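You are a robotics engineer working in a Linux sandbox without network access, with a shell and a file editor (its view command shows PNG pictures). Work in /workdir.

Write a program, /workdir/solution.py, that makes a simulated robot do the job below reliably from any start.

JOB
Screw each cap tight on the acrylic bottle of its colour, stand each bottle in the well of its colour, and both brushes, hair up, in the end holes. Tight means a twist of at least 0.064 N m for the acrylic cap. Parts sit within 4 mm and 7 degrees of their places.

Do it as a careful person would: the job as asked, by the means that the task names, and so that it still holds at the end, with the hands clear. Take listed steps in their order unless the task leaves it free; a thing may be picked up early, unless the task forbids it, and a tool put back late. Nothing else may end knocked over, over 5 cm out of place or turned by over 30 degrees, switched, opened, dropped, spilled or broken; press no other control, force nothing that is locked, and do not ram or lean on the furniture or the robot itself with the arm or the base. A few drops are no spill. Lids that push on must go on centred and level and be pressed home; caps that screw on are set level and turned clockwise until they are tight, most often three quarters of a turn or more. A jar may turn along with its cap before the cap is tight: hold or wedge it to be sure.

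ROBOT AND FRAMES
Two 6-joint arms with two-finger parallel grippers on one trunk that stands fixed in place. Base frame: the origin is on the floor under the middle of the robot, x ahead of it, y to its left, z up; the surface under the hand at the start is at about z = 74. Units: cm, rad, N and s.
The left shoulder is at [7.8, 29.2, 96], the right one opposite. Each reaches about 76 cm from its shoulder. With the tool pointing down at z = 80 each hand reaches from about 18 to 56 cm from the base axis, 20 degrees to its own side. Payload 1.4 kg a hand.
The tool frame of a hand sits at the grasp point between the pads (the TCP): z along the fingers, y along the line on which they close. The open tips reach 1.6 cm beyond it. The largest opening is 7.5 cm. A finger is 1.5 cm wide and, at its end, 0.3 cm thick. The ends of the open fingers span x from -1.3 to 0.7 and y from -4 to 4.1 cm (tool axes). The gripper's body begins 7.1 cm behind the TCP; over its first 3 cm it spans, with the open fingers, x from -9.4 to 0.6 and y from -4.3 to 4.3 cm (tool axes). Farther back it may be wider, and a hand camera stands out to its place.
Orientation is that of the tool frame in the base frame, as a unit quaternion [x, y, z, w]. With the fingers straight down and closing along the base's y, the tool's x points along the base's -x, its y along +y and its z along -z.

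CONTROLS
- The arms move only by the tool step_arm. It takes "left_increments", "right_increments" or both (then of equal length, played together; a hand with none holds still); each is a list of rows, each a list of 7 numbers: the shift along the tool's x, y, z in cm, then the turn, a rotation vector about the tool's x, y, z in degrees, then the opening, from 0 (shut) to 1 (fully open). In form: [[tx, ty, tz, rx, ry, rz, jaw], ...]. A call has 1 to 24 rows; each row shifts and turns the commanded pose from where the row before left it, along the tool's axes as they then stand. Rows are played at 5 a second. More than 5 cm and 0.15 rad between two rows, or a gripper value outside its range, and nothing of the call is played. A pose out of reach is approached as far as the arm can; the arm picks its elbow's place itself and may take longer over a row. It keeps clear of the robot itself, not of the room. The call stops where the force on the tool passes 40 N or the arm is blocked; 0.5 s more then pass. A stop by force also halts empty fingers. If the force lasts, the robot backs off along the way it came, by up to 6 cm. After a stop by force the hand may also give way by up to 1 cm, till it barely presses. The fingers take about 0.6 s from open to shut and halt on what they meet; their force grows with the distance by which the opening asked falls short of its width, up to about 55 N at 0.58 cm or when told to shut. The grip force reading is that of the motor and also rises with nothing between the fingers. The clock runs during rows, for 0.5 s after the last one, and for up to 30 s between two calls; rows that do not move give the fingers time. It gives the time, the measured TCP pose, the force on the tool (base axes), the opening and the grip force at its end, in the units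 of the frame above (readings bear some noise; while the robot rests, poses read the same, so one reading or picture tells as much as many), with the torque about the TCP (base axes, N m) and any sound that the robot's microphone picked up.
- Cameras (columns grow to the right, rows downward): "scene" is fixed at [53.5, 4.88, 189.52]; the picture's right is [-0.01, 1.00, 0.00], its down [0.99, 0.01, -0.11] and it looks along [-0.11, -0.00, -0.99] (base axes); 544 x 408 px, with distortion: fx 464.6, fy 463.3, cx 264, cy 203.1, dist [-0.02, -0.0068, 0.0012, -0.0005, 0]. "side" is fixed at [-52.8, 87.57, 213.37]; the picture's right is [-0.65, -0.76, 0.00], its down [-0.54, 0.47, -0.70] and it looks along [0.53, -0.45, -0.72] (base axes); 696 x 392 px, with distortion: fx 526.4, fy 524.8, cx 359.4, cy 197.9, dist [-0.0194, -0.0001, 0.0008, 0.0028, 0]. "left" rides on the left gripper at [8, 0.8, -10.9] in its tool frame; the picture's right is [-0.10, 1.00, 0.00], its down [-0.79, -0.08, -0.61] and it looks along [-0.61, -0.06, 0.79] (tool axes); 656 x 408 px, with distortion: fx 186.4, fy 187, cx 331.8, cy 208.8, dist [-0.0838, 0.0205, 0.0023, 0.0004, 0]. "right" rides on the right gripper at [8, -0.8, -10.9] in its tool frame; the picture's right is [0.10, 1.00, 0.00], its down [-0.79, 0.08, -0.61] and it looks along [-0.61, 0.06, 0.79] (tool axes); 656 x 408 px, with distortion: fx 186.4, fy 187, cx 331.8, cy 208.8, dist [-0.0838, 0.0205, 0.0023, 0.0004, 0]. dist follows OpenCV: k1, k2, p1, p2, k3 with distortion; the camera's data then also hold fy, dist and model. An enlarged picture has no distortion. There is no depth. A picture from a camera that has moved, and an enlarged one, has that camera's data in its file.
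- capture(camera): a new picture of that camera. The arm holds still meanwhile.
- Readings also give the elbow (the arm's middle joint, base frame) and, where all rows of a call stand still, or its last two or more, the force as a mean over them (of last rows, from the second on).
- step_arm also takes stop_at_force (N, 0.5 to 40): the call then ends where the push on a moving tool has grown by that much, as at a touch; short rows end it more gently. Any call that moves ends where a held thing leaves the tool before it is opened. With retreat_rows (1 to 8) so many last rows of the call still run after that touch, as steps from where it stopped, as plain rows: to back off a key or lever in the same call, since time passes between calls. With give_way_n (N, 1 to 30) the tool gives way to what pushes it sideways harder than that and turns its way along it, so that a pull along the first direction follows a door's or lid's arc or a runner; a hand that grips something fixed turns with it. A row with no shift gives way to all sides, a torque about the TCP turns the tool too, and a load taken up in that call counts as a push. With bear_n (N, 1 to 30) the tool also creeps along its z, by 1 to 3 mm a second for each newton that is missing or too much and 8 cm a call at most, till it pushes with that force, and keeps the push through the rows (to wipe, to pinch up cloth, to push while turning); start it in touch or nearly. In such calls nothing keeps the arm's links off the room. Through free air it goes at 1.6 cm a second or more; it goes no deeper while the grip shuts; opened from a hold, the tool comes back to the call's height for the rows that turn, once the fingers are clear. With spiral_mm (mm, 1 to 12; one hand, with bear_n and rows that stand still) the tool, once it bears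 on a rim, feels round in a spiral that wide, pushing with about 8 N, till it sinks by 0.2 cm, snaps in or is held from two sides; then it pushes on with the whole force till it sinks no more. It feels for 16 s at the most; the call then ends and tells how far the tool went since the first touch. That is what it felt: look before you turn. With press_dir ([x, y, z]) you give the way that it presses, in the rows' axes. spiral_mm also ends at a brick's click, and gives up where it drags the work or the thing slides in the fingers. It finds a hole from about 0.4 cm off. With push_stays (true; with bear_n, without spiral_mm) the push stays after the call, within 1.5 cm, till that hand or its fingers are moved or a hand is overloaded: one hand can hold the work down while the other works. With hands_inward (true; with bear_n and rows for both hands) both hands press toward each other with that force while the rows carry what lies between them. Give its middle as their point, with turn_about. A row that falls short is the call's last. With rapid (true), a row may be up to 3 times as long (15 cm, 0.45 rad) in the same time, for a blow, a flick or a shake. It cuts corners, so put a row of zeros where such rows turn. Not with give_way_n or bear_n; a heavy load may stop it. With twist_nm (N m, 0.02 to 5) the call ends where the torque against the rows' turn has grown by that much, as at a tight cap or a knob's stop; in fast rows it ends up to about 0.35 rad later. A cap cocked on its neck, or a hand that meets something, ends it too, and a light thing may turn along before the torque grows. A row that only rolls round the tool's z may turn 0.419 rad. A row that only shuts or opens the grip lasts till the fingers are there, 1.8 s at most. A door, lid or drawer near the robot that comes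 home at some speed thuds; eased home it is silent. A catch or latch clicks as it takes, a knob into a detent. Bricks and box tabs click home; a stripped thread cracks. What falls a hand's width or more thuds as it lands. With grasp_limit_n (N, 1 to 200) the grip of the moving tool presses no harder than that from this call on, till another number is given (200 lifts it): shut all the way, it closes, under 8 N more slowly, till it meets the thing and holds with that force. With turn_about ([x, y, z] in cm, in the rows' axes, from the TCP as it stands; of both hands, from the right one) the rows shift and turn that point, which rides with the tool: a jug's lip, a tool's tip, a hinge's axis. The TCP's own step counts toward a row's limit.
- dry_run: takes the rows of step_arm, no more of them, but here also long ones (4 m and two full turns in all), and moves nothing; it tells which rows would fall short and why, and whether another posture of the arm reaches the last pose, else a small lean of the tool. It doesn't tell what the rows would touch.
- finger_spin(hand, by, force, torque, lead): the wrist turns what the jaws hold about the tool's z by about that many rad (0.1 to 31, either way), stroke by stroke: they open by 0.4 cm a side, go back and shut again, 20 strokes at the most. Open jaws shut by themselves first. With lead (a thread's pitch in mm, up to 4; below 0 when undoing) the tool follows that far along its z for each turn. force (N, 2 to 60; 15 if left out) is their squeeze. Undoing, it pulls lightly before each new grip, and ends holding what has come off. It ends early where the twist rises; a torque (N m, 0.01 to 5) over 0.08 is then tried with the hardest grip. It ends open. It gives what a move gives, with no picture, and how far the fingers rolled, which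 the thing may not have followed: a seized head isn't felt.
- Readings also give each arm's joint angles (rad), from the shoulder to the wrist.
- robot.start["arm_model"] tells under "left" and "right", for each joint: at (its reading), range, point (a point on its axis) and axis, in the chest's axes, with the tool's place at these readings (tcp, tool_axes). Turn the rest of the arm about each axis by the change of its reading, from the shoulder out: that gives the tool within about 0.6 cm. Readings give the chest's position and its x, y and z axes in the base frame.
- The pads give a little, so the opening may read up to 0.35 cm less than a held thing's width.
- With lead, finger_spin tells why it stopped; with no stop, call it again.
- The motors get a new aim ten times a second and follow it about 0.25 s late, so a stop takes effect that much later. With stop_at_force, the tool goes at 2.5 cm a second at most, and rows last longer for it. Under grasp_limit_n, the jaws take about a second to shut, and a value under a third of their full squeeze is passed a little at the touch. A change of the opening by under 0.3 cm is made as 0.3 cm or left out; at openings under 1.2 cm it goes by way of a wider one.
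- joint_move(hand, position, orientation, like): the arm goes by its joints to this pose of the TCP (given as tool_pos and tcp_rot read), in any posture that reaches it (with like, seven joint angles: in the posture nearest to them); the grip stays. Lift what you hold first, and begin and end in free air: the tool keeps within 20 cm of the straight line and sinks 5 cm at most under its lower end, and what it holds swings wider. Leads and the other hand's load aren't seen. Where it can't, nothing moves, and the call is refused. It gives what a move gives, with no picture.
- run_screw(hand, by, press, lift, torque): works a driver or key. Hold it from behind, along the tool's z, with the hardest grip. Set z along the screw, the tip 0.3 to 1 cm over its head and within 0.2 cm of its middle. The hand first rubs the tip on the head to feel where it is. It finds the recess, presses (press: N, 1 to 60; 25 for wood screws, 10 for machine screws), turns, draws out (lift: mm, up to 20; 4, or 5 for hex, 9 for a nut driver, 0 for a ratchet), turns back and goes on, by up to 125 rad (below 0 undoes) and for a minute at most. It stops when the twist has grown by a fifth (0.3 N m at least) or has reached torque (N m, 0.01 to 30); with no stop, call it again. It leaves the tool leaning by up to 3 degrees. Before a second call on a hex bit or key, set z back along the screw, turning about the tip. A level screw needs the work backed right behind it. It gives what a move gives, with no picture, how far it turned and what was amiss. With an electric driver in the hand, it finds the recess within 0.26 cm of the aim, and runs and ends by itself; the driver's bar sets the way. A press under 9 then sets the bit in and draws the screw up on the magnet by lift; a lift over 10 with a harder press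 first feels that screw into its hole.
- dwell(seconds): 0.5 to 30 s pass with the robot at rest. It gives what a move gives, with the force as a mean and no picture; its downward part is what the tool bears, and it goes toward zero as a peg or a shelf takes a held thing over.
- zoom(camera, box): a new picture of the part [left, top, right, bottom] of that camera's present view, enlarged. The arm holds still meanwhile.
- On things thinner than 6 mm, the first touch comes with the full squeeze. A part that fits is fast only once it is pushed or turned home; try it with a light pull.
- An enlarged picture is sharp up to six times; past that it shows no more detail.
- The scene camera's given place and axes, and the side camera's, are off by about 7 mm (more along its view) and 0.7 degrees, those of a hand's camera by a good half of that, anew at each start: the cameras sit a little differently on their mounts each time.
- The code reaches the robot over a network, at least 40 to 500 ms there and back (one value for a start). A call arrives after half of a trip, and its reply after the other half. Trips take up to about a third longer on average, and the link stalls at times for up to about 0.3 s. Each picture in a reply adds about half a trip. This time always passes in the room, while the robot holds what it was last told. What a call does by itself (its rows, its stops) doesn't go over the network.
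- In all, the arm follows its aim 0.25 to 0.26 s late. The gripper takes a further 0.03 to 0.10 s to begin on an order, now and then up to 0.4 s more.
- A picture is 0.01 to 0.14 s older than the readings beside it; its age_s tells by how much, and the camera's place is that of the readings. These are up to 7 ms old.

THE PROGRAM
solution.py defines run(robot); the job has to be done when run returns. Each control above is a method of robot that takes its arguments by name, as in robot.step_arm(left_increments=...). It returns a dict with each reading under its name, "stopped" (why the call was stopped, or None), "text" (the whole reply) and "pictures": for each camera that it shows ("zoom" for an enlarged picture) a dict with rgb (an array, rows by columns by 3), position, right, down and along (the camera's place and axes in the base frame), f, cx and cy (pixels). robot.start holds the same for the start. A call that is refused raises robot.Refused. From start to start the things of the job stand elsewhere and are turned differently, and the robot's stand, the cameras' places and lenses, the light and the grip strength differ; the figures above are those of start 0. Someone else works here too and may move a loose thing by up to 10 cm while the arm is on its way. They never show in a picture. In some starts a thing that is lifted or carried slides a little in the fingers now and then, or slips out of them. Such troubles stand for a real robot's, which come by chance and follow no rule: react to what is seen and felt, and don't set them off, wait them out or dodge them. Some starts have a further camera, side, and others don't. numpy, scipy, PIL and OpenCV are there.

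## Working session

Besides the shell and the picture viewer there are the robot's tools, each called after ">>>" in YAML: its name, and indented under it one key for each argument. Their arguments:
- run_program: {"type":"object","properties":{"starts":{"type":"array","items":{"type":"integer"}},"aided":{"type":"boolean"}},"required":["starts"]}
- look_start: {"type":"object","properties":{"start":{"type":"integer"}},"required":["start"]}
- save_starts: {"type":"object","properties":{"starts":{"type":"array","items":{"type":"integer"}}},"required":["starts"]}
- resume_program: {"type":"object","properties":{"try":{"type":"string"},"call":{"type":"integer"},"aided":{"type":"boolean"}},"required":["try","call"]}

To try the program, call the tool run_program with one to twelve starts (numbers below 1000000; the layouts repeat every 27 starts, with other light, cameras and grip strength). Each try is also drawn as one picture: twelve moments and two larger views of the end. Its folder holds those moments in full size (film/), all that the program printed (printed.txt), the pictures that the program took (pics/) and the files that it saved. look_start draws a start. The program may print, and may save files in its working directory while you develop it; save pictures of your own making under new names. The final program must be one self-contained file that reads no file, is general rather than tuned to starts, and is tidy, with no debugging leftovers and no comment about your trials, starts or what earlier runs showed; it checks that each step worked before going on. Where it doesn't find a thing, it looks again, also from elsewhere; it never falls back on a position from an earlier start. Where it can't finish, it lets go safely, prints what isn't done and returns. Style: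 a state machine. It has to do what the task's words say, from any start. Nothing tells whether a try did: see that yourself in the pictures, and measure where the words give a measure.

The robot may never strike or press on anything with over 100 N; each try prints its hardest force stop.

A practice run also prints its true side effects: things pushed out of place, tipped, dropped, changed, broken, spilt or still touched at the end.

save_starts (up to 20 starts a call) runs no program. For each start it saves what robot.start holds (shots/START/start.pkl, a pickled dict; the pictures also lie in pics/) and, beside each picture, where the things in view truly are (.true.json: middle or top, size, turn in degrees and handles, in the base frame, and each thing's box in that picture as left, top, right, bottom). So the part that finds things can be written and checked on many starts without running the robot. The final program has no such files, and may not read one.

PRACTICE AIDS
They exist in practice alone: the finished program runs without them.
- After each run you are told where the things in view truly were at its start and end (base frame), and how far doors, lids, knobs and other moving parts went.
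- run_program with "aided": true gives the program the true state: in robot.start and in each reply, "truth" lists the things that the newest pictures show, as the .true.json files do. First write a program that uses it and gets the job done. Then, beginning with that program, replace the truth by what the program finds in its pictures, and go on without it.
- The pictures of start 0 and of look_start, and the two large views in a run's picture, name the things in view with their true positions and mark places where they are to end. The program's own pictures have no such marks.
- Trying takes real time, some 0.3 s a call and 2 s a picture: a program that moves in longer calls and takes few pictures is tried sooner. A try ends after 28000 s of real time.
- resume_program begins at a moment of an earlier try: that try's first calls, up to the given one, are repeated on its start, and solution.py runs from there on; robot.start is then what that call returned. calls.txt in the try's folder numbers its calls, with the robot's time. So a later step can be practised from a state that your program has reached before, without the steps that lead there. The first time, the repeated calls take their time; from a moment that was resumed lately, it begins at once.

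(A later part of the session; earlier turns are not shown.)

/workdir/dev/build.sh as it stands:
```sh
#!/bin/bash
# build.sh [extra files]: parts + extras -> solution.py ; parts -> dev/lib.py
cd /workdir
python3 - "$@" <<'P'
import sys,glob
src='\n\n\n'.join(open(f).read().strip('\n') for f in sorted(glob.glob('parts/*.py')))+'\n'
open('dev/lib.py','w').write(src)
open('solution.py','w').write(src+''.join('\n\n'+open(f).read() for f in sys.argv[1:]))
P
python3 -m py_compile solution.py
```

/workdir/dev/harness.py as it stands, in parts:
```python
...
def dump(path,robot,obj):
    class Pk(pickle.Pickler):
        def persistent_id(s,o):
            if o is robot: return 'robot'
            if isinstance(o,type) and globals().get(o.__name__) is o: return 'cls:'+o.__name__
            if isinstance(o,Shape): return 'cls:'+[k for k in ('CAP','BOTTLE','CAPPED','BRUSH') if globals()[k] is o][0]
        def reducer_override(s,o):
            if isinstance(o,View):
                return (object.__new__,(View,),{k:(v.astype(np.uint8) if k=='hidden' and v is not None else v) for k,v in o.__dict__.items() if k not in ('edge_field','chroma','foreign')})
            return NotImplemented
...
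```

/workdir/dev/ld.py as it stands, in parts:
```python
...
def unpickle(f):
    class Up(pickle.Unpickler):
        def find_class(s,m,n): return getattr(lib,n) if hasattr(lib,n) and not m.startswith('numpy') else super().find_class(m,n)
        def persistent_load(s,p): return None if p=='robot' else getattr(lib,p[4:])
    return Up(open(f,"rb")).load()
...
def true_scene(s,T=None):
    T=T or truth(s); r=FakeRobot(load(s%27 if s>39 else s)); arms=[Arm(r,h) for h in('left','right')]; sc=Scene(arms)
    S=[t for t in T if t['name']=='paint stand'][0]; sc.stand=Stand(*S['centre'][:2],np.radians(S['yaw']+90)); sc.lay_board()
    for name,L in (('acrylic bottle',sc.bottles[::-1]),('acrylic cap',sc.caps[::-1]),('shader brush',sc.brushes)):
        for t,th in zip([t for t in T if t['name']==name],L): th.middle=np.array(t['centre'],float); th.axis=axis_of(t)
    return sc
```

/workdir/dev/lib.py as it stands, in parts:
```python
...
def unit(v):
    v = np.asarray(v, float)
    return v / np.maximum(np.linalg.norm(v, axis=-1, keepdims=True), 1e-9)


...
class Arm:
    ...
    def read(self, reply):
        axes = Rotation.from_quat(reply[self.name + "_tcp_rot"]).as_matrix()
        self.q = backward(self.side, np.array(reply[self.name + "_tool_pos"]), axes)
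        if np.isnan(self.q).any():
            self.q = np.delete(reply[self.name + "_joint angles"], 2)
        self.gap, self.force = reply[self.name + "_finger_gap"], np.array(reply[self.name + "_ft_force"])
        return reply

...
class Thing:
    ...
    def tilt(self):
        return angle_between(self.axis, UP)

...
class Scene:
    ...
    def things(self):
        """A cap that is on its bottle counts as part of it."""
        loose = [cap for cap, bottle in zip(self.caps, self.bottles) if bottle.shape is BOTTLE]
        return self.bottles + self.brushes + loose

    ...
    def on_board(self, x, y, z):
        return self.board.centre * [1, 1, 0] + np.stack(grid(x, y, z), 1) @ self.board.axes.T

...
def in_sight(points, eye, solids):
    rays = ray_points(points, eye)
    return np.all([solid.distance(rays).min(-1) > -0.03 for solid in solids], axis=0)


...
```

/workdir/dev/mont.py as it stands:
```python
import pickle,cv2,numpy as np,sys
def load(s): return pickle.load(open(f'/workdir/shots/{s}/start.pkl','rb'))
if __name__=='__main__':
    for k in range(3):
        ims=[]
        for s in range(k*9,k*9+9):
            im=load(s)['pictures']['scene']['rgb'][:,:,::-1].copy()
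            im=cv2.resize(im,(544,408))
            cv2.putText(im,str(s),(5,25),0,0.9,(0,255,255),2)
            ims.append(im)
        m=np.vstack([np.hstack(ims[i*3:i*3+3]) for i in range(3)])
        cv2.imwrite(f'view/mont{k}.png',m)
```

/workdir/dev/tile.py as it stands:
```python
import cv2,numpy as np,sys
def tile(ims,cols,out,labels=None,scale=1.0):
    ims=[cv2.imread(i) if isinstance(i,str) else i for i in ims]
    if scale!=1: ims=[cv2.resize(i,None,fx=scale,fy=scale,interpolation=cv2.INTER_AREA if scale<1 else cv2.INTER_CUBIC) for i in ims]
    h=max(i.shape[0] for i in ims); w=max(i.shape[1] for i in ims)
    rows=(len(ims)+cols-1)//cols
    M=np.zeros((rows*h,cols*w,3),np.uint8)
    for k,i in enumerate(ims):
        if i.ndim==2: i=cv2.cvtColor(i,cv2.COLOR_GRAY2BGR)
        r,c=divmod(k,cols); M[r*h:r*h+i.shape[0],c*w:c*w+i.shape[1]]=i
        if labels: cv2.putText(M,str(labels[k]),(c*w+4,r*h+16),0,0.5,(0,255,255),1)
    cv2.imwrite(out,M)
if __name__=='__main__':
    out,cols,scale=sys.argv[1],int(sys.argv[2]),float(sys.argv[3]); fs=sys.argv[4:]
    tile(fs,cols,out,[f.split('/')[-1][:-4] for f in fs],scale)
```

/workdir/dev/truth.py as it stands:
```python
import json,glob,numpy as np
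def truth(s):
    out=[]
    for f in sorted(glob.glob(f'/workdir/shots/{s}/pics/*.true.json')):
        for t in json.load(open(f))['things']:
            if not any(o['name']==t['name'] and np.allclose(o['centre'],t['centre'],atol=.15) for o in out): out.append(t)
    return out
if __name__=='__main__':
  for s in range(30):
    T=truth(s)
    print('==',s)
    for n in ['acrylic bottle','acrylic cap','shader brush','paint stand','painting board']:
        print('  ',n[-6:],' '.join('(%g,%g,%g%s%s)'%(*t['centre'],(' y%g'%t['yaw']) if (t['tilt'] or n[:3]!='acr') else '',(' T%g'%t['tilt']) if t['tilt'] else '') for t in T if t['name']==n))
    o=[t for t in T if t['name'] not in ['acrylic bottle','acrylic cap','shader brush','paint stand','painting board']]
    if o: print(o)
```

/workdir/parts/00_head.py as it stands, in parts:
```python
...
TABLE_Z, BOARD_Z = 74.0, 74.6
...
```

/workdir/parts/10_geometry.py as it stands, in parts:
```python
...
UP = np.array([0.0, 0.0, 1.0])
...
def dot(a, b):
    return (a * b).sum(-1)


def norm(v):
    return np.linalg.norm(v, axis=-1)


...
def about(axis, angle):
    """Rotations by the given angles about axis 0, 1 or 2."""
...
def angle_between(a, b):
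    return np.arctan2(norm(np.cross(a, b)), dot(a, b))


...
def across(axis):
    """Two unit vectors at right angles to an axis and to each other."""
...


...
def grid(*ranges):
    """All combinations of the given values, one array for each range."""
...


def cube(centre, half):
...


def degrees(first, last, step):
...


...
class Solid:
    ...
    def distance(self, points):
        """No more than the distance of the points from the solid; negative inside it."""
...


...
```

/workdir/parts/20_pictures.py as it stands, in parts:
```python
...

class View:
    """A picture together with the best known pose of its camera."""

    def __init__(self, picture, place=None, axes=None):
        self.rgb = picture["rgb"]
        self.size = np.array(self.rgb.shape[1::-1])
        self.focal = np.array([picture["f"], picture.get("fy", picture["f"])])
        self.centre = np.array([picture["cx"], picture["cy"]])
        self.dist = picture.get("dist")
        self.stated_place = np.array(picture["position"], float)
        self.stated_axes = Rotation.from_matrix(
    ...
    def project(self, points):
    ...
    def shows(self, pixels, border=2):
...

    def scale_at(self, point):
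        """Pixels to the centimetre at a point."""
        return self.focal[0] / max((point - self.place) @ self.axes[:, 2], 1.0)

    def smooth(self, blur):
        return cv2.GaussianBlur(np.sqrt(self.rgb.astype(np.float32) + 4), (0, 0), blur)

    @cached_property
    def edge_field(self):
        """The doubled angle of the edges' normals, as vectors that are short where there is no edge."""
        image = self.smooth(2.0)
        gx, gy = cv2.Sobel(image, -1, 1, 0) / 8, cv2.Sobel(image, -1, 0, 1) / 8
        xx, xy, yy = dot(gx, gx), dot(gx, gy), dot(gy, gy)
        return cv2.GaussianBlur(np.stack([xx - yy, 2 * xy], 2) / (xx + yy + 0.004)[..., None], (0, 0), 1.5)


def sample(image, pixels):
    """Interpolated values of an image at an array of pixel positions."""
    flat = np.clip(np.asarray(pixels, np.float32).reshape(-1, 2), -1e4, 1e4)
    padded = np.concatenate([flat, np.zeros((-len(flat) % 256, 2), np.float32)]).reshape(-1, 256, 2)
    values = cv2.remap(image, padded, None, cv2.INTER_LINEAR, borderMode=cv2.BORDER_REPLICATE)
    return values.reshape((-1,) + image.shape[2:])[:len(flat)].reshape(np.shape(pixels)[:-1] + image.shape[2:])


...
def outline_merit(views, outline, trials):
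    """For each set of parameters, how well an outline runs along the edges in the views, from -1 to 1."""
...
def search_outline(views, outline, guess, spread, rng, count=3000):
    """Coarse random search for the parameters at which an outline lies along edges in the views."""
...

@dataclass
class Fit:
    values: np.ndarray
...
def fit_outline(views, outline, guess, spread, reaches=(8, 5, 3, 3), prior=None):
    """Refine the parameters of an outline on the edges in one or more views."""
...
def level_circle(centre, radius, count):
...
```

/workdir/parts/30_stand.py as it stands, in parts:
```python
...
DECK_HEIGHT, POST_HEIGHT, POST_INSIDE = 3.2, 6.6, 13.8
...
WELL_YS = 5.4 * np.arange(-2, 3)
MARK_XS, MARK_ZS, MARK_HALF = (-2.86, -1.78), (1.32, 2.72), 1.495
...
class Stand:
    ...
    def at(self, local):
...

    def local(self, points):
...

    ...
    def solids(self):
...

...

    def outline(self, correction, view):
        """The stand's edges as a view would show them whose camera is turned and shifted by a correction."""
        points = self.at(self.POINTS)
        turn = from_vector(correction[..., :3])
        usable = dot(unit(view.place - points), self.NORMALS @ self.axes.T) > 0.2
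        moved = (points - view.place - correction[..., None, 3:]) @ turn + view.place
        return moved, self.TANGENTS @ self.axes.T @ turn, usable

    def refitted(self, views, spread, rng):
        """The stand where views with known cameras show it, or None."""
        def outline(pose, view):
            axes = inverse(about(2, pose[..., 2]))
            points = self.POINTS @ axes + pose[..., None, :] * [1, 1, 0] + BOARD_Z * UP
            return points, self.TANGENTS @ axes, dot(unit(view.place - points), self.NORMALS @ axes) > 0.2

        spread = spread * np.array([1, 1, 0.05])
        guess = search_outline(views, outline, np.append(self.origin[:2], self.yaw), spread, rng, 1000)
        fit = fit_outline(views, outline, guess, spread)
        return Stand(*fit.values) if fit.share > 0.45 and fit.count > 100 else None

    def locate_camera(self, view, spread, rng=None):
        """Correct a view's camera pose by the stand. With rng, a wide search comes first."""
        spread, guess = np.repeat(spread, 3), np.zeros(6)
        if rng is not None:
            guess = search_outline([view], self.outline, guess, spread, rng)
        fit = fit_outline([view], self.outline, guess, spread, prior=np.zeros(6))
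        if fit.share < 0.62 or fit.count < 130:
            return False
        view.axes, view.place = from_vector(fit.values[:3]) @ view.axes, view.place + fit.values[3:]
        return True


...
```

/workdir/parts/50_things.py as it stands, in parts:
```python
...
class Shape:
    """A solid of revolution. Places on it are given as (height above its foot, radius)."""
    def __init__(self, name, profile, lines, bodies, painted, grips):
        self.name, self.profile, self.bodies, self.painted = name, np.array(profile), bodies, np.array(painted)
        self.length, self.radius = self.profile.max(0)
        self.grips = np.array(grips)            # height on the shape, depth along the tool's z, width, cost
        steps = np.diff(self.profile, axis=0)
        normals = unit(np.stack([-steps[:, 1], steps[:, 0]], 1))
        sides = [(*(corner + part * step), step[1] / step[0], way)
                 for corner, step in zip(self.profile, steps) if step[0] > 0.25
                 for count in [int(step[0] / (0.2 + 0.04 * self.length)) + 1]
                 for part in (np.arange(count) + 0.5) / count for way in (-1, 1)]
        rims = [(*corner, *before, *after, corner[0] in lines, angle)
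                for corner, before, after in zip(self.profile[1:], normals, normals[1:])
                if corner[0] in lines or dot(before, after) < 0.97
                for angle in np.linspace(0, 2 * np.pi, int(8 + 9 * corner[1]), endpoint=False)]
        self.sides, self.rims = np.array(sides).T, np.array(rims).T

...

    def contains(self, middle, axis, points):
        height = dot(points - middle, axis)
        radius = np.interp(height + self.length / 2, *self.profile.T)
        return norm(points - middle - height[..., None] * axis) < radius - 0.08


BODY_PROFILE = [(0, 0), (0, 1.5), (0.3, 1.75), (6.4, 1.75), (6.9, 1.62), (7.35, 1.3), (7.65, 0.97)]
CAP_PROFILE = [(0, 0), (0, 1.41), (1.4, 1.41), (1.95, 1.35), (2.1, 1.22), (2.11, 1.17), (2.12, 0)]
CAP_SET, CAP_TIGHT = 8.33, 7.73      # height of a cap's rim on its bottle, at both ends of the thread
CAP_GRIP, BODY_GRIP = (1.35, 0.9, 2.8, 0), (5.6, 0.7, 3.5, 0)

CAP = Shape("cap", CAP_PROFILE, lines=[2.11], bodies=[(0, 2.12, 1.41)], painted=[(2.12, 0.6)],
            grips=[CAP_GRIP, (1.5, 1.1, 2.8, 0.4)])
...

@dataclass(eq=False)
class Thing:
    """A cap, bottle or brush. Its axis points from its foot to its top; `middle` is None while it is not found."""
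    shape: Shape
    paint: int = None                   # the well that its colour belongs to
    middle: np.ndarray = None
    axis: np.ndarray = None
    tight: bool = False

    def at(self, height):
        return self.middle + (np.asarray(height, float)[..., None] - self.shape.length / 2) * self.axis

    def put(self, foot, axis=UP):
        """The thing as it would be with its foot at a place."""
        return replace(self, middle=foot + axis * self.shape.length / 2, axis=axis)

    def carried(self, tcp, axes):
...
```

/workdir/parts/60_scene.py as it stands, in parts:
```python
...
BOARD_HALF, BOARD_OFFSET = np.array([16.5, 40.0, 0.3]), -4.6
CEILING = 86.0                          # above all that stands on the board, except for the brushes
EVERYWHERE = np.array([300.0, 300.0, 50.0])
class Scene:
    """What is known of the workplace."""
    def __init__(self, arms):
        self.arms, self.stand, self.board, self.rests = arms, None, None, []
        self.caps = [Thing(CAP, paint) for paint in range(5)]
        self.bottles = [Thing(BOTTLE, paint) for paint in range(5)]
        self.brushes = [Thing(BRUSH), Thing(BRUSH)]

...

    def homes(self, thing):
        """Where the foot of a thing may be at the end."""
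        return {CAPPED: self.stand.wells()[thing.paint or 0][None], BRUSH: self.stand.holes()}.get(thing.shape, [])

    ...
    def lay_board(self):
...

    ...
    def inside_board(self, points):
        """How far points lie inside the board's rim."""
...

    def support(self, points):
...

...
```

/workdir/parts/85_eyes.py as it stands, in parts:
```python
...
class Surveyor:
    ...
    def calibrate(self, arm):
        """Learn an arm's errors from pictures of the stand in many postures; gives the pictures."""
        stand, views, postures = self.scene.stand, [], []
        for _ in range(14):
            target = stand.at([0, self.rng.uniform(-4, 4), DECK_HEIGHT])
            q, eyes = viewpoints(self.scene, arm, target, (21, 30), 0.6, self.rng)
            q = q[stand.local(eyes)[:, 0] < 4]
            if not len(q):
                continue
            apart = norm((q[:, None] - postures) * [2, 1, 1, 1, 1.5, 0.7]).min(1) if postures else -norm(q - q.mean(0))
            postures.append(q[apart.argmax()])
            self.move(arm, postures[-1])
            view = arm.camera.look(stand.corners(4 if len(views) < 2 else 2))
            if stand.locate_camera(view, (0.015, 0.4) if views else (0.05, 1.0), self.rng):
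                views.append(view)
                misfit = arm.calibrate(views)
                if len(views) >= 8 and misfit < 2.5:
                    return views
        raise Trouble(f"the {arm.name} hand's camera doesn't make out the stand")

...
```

View /workdir/view/a.png

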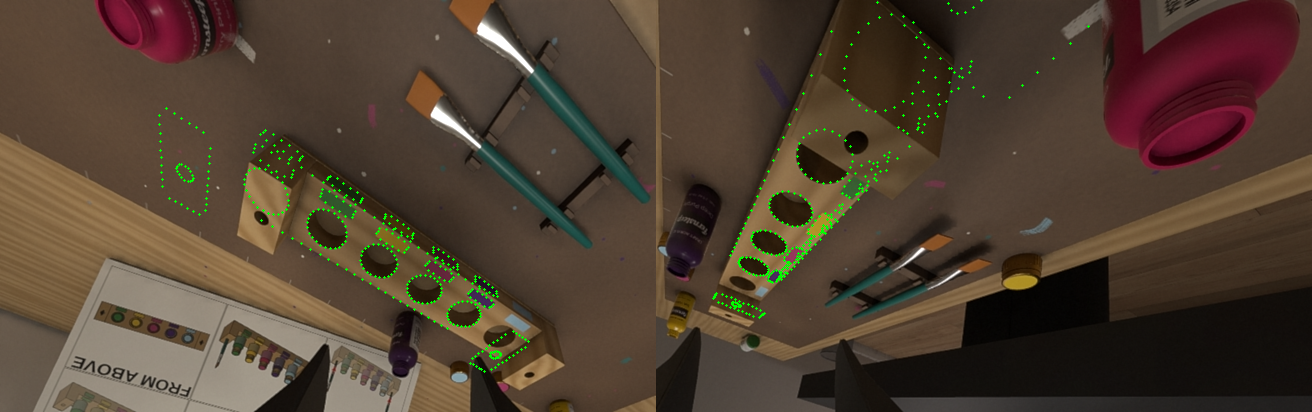

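```bash
cd /workdir; python3 - <<'E'
s=open('parts/30_stand.py').read()
s=s.replace('''        fit = fit_outline(views, outline, guess, spread)
        return Stand(*fit.values) if fit.share > 0.45 and fit.count > 100 else None
''','''        fit = max((fit_outline(views, outline, guess + np.append(slip[:2], 0), spread) for slip in self.slips()),
                  key=lambda fit: fit.share)
        return Stand(*fit.values) if fit.share > 0.45 and fit.count > 100 else None
''')
s=s.replace('''    def locate_camera(self, view, spread, rng=None):
        """Correct a view's camera pose by the stand. With rng, a wide search comes first."""
        spread, guess = np.repeat(spread, 3), np.zeros(6)
        if rng is not None:
            guess = search_outline([view], self.outline, guess, spread, rng)
        fit = fit_outline([view], self.outline, guess, spread, prior=np.zeros(6))
        if fit.share < 0.62 or fit.count < 130:
''','''    def locate_camera(self, view, spread, rng):
        """Correct a view's camera pose by the stand; tells whether that worked."""
        spread = np.repeat(spread, 3)
        guess = search_outline([view], self.outline, np.zeros(6), spread, rng, 2000)
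        fit = max((fit_outline([view], self.outline, guess + np.append(np.zeros(3), slip), spread, prior=np.zeros(6))
                   for slip in self.slips()), key=lambda fit: fit.share)
        if fit.share < 0.82 or fit.count < 130:
''')
s=s.replace('''    def outline(self, correction, view):''','''    def slips(self):
        """Shifts by one well, which leave the stand looking much the same."""
        return WELL_YS[1:4, None] * self.axes[:, 1]

    def outline(self, correction, view):''')
open('parts/30_stand.py','w').write(s)
s=open('parts/85_eyes.py').read()
s=s.replace("else (0.05, 1.0)","else (0.05, 1.5)")
open('parts/85_eyes.py','w').write(s)
E
cat >> dev/ld.py <<'E'
def draw(v,pts,col=(0,255,0),im=None,use=None):
    im=v.rgb[:,:,::-1].copy() if im is None else im
    px=v.project(pts)
    for p in (px if use is None else px[use]): cv2.circle(im,tuple(np.clip(p,-1e4,1e4).round().astype(int)),1,col,-1)
    return im
def survey(s):
    """recorded survey of start s, and the true things in its frame"""
    D=unpickle(sorted(glob.glob(f'/workdir/runs/*_start{s}/survey.pkl'))[-1]); st=D['S'].scene.stand
    for v in D['over']+D['sweep']+D['cal'][0]+D['cal'][1]:
        if v.hidden is not None: v.hidden=v.hidden.astype(np.float32)
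    sc=true_scene(s); R=st.axes@sc.stand.axes.T
    for t in sc.things(): t.middle=st.at(sc.stand.local(t.middle)); t.axis=R@t.axis
    D['true']=sc; return D
SURVEYS=[0,2,4,6,8,11,16,24,26,28]
E
dev/build.sh; cat > dev/t_chroma.py <<'E'
import sys; sys.path.insert(0,'/workdir/dev')
from ld import *
ims=[]
for s in SURVEYS[:6]+[26,28]:
    D=survey(s); sc=D['S'].scene; T=D['true']
    im=np.full((400,400,3),255,np.uint8)
    def plot(c,col):
        for a,b in c: cv2.circle(im,(int(200+a*110),int(200-b*110)),1,col,-1)
    for v in D['sweep']:
        L=np.log(cv2.GaussianBlur(v.rgb.astype(np.float32),(0,0),1)+8); ch=np.stack([(L[...,0]-L[...,1])/1.0,(L[...,2]-(L[...,0]+L[...,1])/2)],-1)
        def get(p): px=v.project(p); return sample(ch,px)[v.shows(px)&in_sight(p,v.place,T.solids()[3:] if 0 else [x for t in T.things() for x in t.solids()]+sc.stand.solids())]
        plot(get(sc.on_board(np.arange(-14,15,4.),np.arange(-38,39,4.),BOARD_Z)),(0,0,0))
        plot(get(sc.on_board(np.arange(-14,15,4.),[-50,-46,-43,43,46,50],TABLE_Z)),(128,128,128))
        cols=[(0,200,0),(0,200,255),(200,0,255),(160,0,80),(255,160,0)]
        for c in T.caps: plot(get(level_circle(c.at(2.2),.6,6)[0]),cols[c.paint])
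        for c in T.bottles:
            if c.tilt()<.1: plot(get(level_circle(c.at(7.45),1.3,10)[0]),cols[c.paint])
        for c in T.brushes: plot(get(c.at([3,6,9,12])+.55*unit(v.place-c.middle)),(128,128,0))
    cv2.line(im,(200,0),(200,400),(200,200,200)); cv2.line(im,(0,200),(400,200),(200,200,200)); ims.append(im)
tile(ims,4,'view/a.png')
E
python3 dev/t_chroma.py
```

```text
(no output)
```

View /workdir/view/a.png

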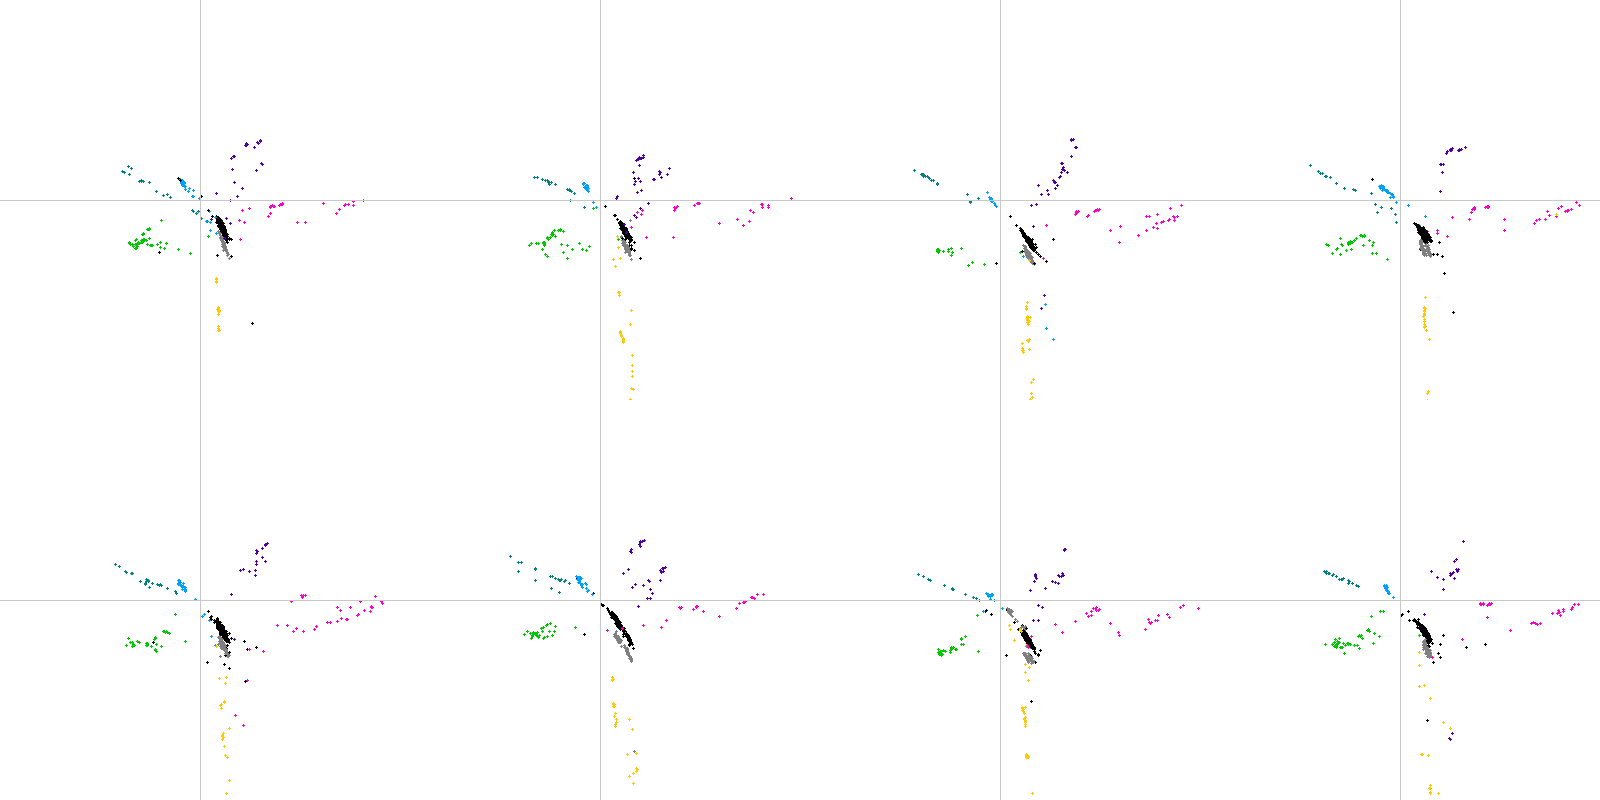

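```bash
cd /workdir; python3 - <<'E'
s=open('parts/20_pictures.py').read()
s=s.replace('''

def sample(image, pixels):''','''
    @cached_property
    def tint(self):
        """Colour, regardless of brightness, as a vector from the brown of board and table."""
        red, green, blue = np.moveaxis(np.log(cv2.GaussianBlur(self.rgb.astype(np.float32), (0, 0), 1) + 8), 2, 0)
        chroma = np.stack([red - green, blue - (red + green) / 2], 2)
        brown = np.vstack([BROWN, chroma[norm(chroma - BROWN) < 0.3]])
        return chroma - np.median(brown, axis=0).astype(np.float32)


def sample(image, pixels):''',1).replace('''

class View:''','''
BROWN = np.array([0.2, -0.3])


class View:''',1)
open('parts/20_pictures.py','w').write(s)

s=open('parts/50_things.py').read()
s=s.replace("for corner, step in zip(self.profile, steps) if step[0] > 0.25","for corner, step in zip(self.profile, steps) if step[0] > 0.25 and corner[1] + step[1] > 0")
s=s.replace("if corner[0] in lines or dot(before, after) < 0.97","if corner[0] in lines or dot(before, after) < 0.97")
a=s.index("    def contains("); b=s.index("BODY_PROFILE =")
s=s[:a]+'''    def paint_points(self, middle, axis, eye):
        """Points on the coloured parts, on the side toward the eye."""
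        middle, axis = middle[..., None, :], axis[..., None, :]
        height, radius, angle = (a[:, None] for a in (*np.repeat(self.painted, 3, 0).T,
                                                      np.tile([-1.0, 0, 1], len(self.painted))))
        toward = unit(eye - middle - dot(eye - middle, axis)[..., None] * axis)
        out = np.cos(angle) * toward + np.sin(angle) * np.cross(axis, toward)
        return middle + (height - self.length / 2) * axis + radius * out


'''+s[b:]
a=s.index("CAP = Shape("); b=s.index("@dataclass(eq=False)")
s=s[:a]+'''
def bottle_with_cap(rim):
    return Shape("bottle", BODY_PROFILE + [(rim - 0.02, 0.97)] + [(rim + s, r) for s, r in CAP_PROFILE[1:]],
                 lines=[rim + 2.11], bodies=[(0, 7.4, 1.75), (7.4, rim + 2.15, 1.41)],
                 painted=[(6.7, 1.67), (7.1, 1.48), (rim + 2.12, 0.6)], grips=[(rim + 1.2, 0.9, 2.8, 0), BODY_GRIP])


CAP = Shape("cap", CAP_PROFILE, lines=[2.11], bodies=[(0, 2.12, 1.41)], painted=[(2.12, 0.6), (2.12, -0.6)],
            grips=[CAP_GRIP, (1.5, 1.1, 2.8, 0.4)])
BOTTLE = Shape("bottle", BODY_PROFILE + [(8.8, 0.95), (8.81, 0.8), (8.82, 0)], lines=[8.81],
               bodies=[(0, 7.4, 1.75), (7.4, 8.8, 1.0)], painted=[(6.7, 1.67), (7.1, 1.48)],
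               grips=[BODY_GRIP, (4.2, 0.7, 3.5, 0)])
LOOSE, CAPPED = bottle_with_cap(CAP_SET), bottle_with_cap(CAP_TIGHT)
BRUSH = Shape("brush", [(0, 0), (0.03, 0.15), (0.2, 0.3), (2.5, 0.4), (5, 0.47), (11, 0.53), (13.48, 0.47),
                        (13.5, 0.46), (15, 0.42), (19.5, 0)], lines=[13.48],
              bodies=[(0, 15.5, 0.5), (15.5, 19.5, 0.85)],
              painted=[(height, 0.15) for height in (0.6, 2.5, 5.5, 8, 10.5, 12, 13, 18.2, 19)],
              grips=[(10.0, 0.8, 1.05, 0), (11.0, 0.8, 1.05, 0.1), (8.0, 0.8, 1.05, 0.1), (10.0, 1.3, 1.05, 0.5)])


'''+s[b:]
open('parts/50_things.py','w').write(s)

s=open('parts/30_stand.py').read()
s=s.replace('''    def slips(self):''','''    def hues(self, views):
        """The colours of the marks at the wells, as directions of tint."""
        marks = self.at(np.stack(grid(np.mean(MARK_XS), WELL_YS, DECK_HEIGHT), 1))
        tints = [np.where(view.shows(view.project(marks))[:, None], sample(view.tint, view.project(marks)), np.nan)
                 for view in views]
        return unit(np.nanmedian(tints, axis=0))

    def slips(self):''')
open('parts/30_stand.py','w').write(s)
s=open('parts/60_scene.py').read()
s=s.replace("self.arms, self.stand, self.board, self.rests = arms, None, None, []","self.arms, self.stand, self.board, self.hues, self.rests = arms, None, None, None, []")
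open('parts/60_scene.py','w').write(s)
E
cat > parts/80_finding.py <<'E'
# ----------------------------------------------------------------- finding


@dataclass
class Sighting:
    """A thing fitted to pictures."""
    thing: Thing
    fit: Fit
    tint: np.ndarray                    # of its coloured parts

    def is_sure(self):
        return self.fit.share > 0.66 and self.fit.count > 24


def vividness(tints):
    return np.clip((norm(tints) - 0.2) / 0.2, 0, 1)


def fit_thing(thing, views, solids, spread, rng=None, side=None):
    """Fit a thing to views. The spread is that of its shift to one side, to the other and along it, and of its tilts."""
    side = across(thing.axis)[0] if side is None else side
    frame, spread = np.array([side, np.cross(thing.axis, side), thing.axis]), np.array(spread)

    def pose(values):
        return thing.middle + values[..., :3] @ frame, unit(thing.axis + values[..., 3:] @ frame[:2])

    def outline(values, view):
        points, tangents, usable = thing.shape.outline(*pose(values), view.place)
        return points, tangents, usable & clear[view]

    clear = {view: in_sight(thing.shape.outline(thing.middle, thing.axis, view.place)[0], view.place, solids)
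             for view in views}
    guess = np.zeros(5) if rng is None else search_outline(views, outline, np.zeros(5), spread, rng, 500)
    fit = fit_outline(views, outline, guess, spread, (6, 4, 3, 2.5), np.zeros(5))
    middle, axis = pose(fit.values)
    tints = [np.zeros((1, 2))]
    for view in views:
        points = thing.shape.paint_points(middle, axis, view.place)
        pixels = view.project(points)
        tints.append(sample(view.tint, pixels)[view.shows(pixels) & in_sight(points, view.place, solids)])
    return Sighting(replace(thing, middle=middle, axis=axis), fit, np.median(np.vstack(tints), axis=0))


def resting_spread(thing, shift):
    """The spread for fitting a thing that rests on something and may be off by about a shift."""
    if abs(thing.axis[2]) > 0.995:
        return shift, shift, 0.08, 0.015, 0.015
    if abs(thing.axis[2]) < 0.1:
        return shift, 0.15, shift, 0.03 + 1.5 * shift / thing.shape.length, 0.03
    return shift, shift, 0.25, 0.15, 0.15


def showing(views, point, most=7):
    """The views that show a point largest."""
    views = [view for view in views if view.shows(view.project(point), 6) and (point - view.place) @ view.axes[:, 2] > 3]
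    return sorted(views, key=lambda view: -view.scale_at(point))[:most]


def resting_poses(scene, shape, point):
    """Middles and axes of the ways in which a thing of that shape may rest with a part of it near a point."""
    spots = point * [1, 1, 0] + np.stack(grid([-0.35, 0, 0.35], [-0.35, 0, 0.35], 0), 1)
    if point[2] > BOARD_Z + 4:
        middles = spots + np.outer(scene.support(spots) + shape.length / 2, UP)
        return [(middle, UP) for middle in middles]
    azimuths = about(2, degrees(0, 358, 2 if shape is BRUSH else 10))[..., 0]
    heights = {CAP: [0.5, 1.6], BRUSH: np.arange(1.0, 13.5)}.get(shape, [0.4, 1.0, 6.5, 7.2, 8.0])
    poses = []
    for height in heights:
        middles = point * [1, 1, 0] + (shape.length / 2 - height) * azimuths
        for rest in (0, REST_HEIGHT) if shape is BRUSH else (0,):
            poses += zip(middles + np.outer(scene.support(middles) + shape.radius + rest, UP), azimuths)
    if shape is CAP:
        for middle in spots + np.outer(scene.support(spots) + shape.length / 2, UP):
            poses += [(middle, UP), (middle, -UP)]
            if abs(scene.inside_board(middle)) < 2:
                poses += [(middle * [1, 1, 0] + (BOARD_Z + 0.85) * UP - axis * [1, 1, 0], axis)
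                          for axis in unit(UP + 0.4 * azimuths[::2])]
    return poses


def best_sighting(scene, shapes, point, views, rng):
    """The thing that explains best what the views show at a point, or None."""
    views, guesses = showing(views, point), []
    for shape in shapes if views else []:
        poses = np.array(resting_poses(scene, shape, point))
        merits = outline_merit(views, lambda trials, view: shape.outline(trials[:, 0], trials[:, 1], view.place), poses)
        for view in views:
            pixels = view.project(shape.paint_points(poses[:, 0], poses[:, 1], view.place))
            shown = view.shows(pixels)
            merits += 0.4 / len(views) * np.where(shown, vividness(sample(view.tint, pixels)), 0.5).mean(1)
        guesses += [(merits[i], Thing(shape, None, *poses[i])) for i in np.argsort(-merits)[:2]]
    guesses.sort(key=lambda guess: -guess[0])
    sightings = [fit_thing(thing, views, scene.solids(), resting_spread(thing, 0.35), rng)
                 for merit, thing in guesses[:4] if merit > max(0.3, guesses[0][0] - 0.12)]
    return max((s for s in sightings if s.is_sure()), key=lambda s: s.fit.share + 0.03 * np.log(s.fit.count),
               default=None)


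def vivid_spots(scene, views, height):
    """Points at a height above the board where the views agree on a colour that nothing known explains."""
    xs, ys = np.arange(-27, 27.1, 0.3), np.arange(-58, 58.1, 0.3)
    points, votes, count = scene.on_board(xs, ys, BOARD_Z + height), 0, 0.6
    known = [solid.centre + cube(0, 1) * (solid.half + 0.2) @ solid.axes.T
             for solid in scene.solids() if solid.half.max() < 30 and solid not in scene.rests]
    for view in views:
        mask = np.zeros(view.rgb.shape[:2], np.float32)
        for corners in known:
            if ((corners - view.place) @ view.axes[:, 2]).min() > 1:
                cv2.fillConvexPoly(mask, cv2.convexHull(view.project(corners).astype(np.int32)), 1)
        pixels = view.project(points)
        shown = view.shows(pixels) & (sample(mask, pixels) < 0.5)
        votes, count = votes + shown * vividness(sample(view.tint, pixels)), count + shown
    chart = cv2.GaussianBlur((votes / count).reshape(len(xs), len(ys)), (0, 0), 1.5 if height < 4 else 3.0)
    peaks = np.flatnonzero((chart == cv2.dilate(chart, np.ones((11, 11)))) & (chart > 0.36))
    return points[peaks[np.argsort(-chart.ravel()[peaks])]][:30]


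def paint_of(scene, tint):
    """The well whose mark has a tint, or None."""
    likeness = scene.hues @ unit(tint)
    return int(likeness.argmax()) if likeness.max() > 0.85 and norm(tint) > 0.25 else None


def identify(scene, sighting):
    """The missing thing that a sighting shows, or None."""
    seen, paint = sighting.thing, paint_of(scene, sighting.tint)
    kind = {BRUSH: scene.brushes, CAP: scene.caps}.get(seen.shape, scene.bottles)
    missing = [thing for thing in scene.missing() if thing in kind]
    if seen.shape is BRUSH:
        return missing[0] if missing and norm(sighting.tint) > 0.3 else None
    if seen.shape is CAP and seen.axis[2] < 0.3 and len(missing) == 1:
        return missing[0]
    return next((thing for thing in missing if thing.paint == paint), None)


def search(scene, views, rng):
    """Look for the missing things in the views."""
    for height in (7.2, 1.8):
        for point in vivid_spots(scene, views, height):
            missing = scene.missing()
            shapes = [shape for shape in (BOTTLE, CAP, BRUSH, CAPPED, LOOSE)
                      if any(shape in thing.looks() for thing in missing) and (height < 4 or shape.length > 5)
                      and (height < 4 or shape is not BRUSH)]
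            if min(solid.distance(point) for solid in scene.solids() if solid not in scene.rests) > 0.5:
                sighting = best_sighting(scene, shapes, point, views, rng)
                thing = sighting and identify(scene, sighting)
                if thing:
                    thing.update(sighting.thing)
E
python3 - <<'E'
s=open('/workdir/parts/50_things.py').read()
s=s.replace('''    def at(self, height):''','''    def update(self, seen):
        self.shape, self.middle, self.axis = seen.shape, seen.middle, seen.axis

    def looks(self):
        """The shapes that it may have by now."""
        return [BOTTLE, LOOSE, CAPPED] if self.capping else [self.shape]

    def at(self, height):''',1).replace("    tight: bool = False\n","    capping: bool = False               # a bottle's cap has been set on it, but is not yet known to be tight\n")
open('/workdir/parts/50_things.py','w').write(s)
s=open('/workdir/parts/60_scene.py').read()
s=s.replace('''    def homes(self''','''    def missing(self):
        return [thing for thing in self.things() if thing.middle is None]

    def homes(self''').replace("CEILING = 86.0 ","REST_HEIGHT = 1.17                      # of the rest on which the brushes lie\nCEILING = 86.0 ")
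open('/workdir/parts/60_scene.py','w').write(s)
s=open('/workdir/parts/10_geometry.py').read()
s=s.replace("@dataclass\nclass Solid:","@dataclass(eq=False)\nclass Solid:")
open('/workdir/parts/10_geometry.py','w').write(s)
E
sed -i "s/for k in ('CAP','BOTTLE','CAPPED','BRUSH')/for k in ('CAP','BOTTLE','CAPPED','LOOSE','BRUSH')/; s/('edge_field','chroma','foreign')/('edge_field','tint')/" dev/harness.py
dev/build.sh; cat > dev/t_find.py <<'E'
import sys,time; sys.path.insert(0,'/workdir/dev')
from ld import *
verbose='-v' in sys.argv
_bs=lib.best_sighting
def bs(scene,shapes,point,views,rng):
    r=_bs(scene,shapes,point,views,rng)
    if verbose: print('   cand',point,None if r is None else (r.thing.shape.name,r.thing.middle,r.thing.axis,'%.2f'%r.fit.share,r.fit.count,r.tint,paint_of(scene,r.tint)))
    return r
lib.best_sighting=bs
for s in [int(a) for a in sys.argv[1:] if a[0]!='-'] or SURVEYS:
    D=survey(s); S=D['S']; T=D['true']; sc=Scene(S.arms); sc.stand=S.scene.stand; sc.lay_board(); t0=time.time()
    views=D['sweep']+D['cal'][0]+D['cal'][1]+([] if '-n' in sys.argv else D['over'])
    sc.hues=sc.stand.hues(D['cal'][0]+D['cal'][1])
    search(sc,views,np.random.default_rng(0))
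    out=[]
    for a,b in zip(sc.bottles+sc.caps+sorted(sc.brushes,key=lambda b:1e9 if b.middle is None else sc.stand.local(b.middle)[0]),T.bottles+T.caps+T.brushes):
        out.append('MISS(%s%s)'%(b.shape.name,b.paint) if a.middle is None else '%.2f/%d'%(norm(a.middle-b.middle),np.degrees(abs(a.tilt()-b.tilt()) if b.shape is CAP else angle_between(a.axis,b.axis))))
    print(s,' '.join(out),'t%.0f'%(time.time()-t0),np.degrees(np.arctan2(*sc.hues.T[::-1])).round())
E
python3 dev/t_find.py -v 0
```

```text
   cand [46.27 37.13 81.8 ] ('bottle', array([46.3 , 37.22, 79.07]), array([-0.01, -0.02,  1.  ]), '0.68', 374, array([-0.68, -0.08]), 0)
   cand [ 38.37 -29.83  81.8 ] ('bottle', array([ 38.41, -30.21,  78.85]), array([0.01, 0.03, 1.  ]), '0.69', 262, array([-0.32,  0.4 ]), 4)
   cand [54.51 18.59 81.8 ] ('bottle', array([54.76, 18.5 , 78.97]), array([-0.02, -0.01,  1.  ]), '0.73', 344, array([0.23, 0.44]), 3)
   cand [ 32.41 -35.28  81.8 ] None
   cand [53.77 -3.92 76.4 ] ('cap', array([53.62, -3.85, 75.67]), array([-0.01, -0.01,  1.  ]), '0.75', 225, array([-0.65, -0.04]), 0)
   cand [39.5  19.68 76.4 ] ('cap', array([39.5 , 19.49, 75.67]), array([-0.01, -0.  ,  1.  ]), '0.84', 266, array([0.46, 0.24]), 2)
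   cand [ 49.16 -28.85  76.4 ] ('cap', array([ 49.09, -28.9 ,  75.57]), array([-0., -0.,  1.]), '0.69', 221, array([-0.02, -0.74]), 1)
   cand [35.18 -4.36 76.4 ] None
   cand [ 33.19 -19.37  76.4 ] ('cap', array([ 33.3 , -19.24,  75.56]), array([0., 0., 1.]), '0.67', 167, array([0.22, 0.64]), 3)
   cand [30.38 -4.39 76.4 ] ('brush', array([30.26,  4.3 , 76.22]), array([-0.01,  1.  , -0.02]), '0.70', 165, array([-0.49,  0.34]), 4)
   cand [38.7  46.97 76.4 ] ('cap', array([38.29, 47.42, 75.39]), array([-0.68,  0.73, -0.02]), '0.72', 107, array([ 0.04, -1.21]), 1)
   cand [58.06 24.31 76.4 ] None
   cand [35.12  3.14 76.4 ] ('brush', array([35.09,  4.41, 76.26]), array([ 0.  , -1.  ,  0.01]), '0.92', 202, array([-0.75,  0.52]), 4)
   cand [ 32.71 -35.28  76.4 ] None
   cand [38.64 54.17 76.4 ] ('bottle', array([38.56, 51.31, 75.78]), array([0.05, 1.  , 0.02]), '0.73', 188, array([ 0.03, -0.2 ]), None)
   cand [68.91 58.3  76.4 ] ('bottle', array([71.51, 54.96, 75.53]), array([-0.67,  0.74, -0.02]), '0.70', 43, array([ 0.12, -0.3 ]), 1)
   cand [68.34 54.69 76.4 ] None
0 0.13/1 33.18/45 MISS(bottle2) 0.06/1 0.43/2 0.10/0 0.26/0 0.07/0 0.26/0 31.27/68 0.14/178 0.06/0 t16 [-176.  -91.   23.   71.  130.]
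```

```bash
cd /workdir; cat > dev/t_fitv.py <<'E'
import sys,time; sys.path.insert(0,'/workdir/dev')
from ld import *
def crop(v,th,im,size=200):
    c=v.project(th.middle); r=max(np.abs(v.project(th.corners(.1))-c).max()*.8,10)
    M=np.array([[size/2/r,0,size/2-c[0]*size/2/r],[0,size/2/r,size/2-c[1]*size/2/r]])
    out=cv2.warpAffine(np.clip(v.rgb[:,:,::-1]*1.5,0,255).astype(np.uint8),M,(size,size),flags=cv2.INTER_CUBIC)
    for t,col in im:
        p,_,u=t.shape.outline(t.middle,t.axis,v.place)
        for x in v.project(p[u]): cv2.circle(out,tuple((M@np.append(x,1)).round().astype(int).clip(-999,999)),1,col,-1)
    return out
if __name__=='__main__':
  s=int(sys.argv[1]); D=survey(s); T=D['true']; ims=[];labs=[]
  tag={**{id(v):'sw' for v in D['sweep']},**{id(v):'cal' for v in D['cal'][0]+D['cal'][1]},**{id(v):'ov' for v in D['over']}}
  for th in [T.bottles[2],T.bottles[4],T.bottles[1],T.caps[1],T.caps[4]]:
    vs=showing(D['sweep']+D['cal'][0]+D['cal'][1]+D['over'],th.middle,8)
    for k in range(8):
        ims.append(crop(vs[k],th,[(th,(0,255,0))]) if k<len(vs) else np.zeros((200,200,3),np.uint8)); labs.append('%s %.0f'%(tag[id(vs[k])],vs[k].scale_at(th.middle)) if k<len(vs) else '')
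  tile(ims,8,'view/a.png',labs)
E
python3 dev/t_fitv.py 0
```

```text
(no output)
```

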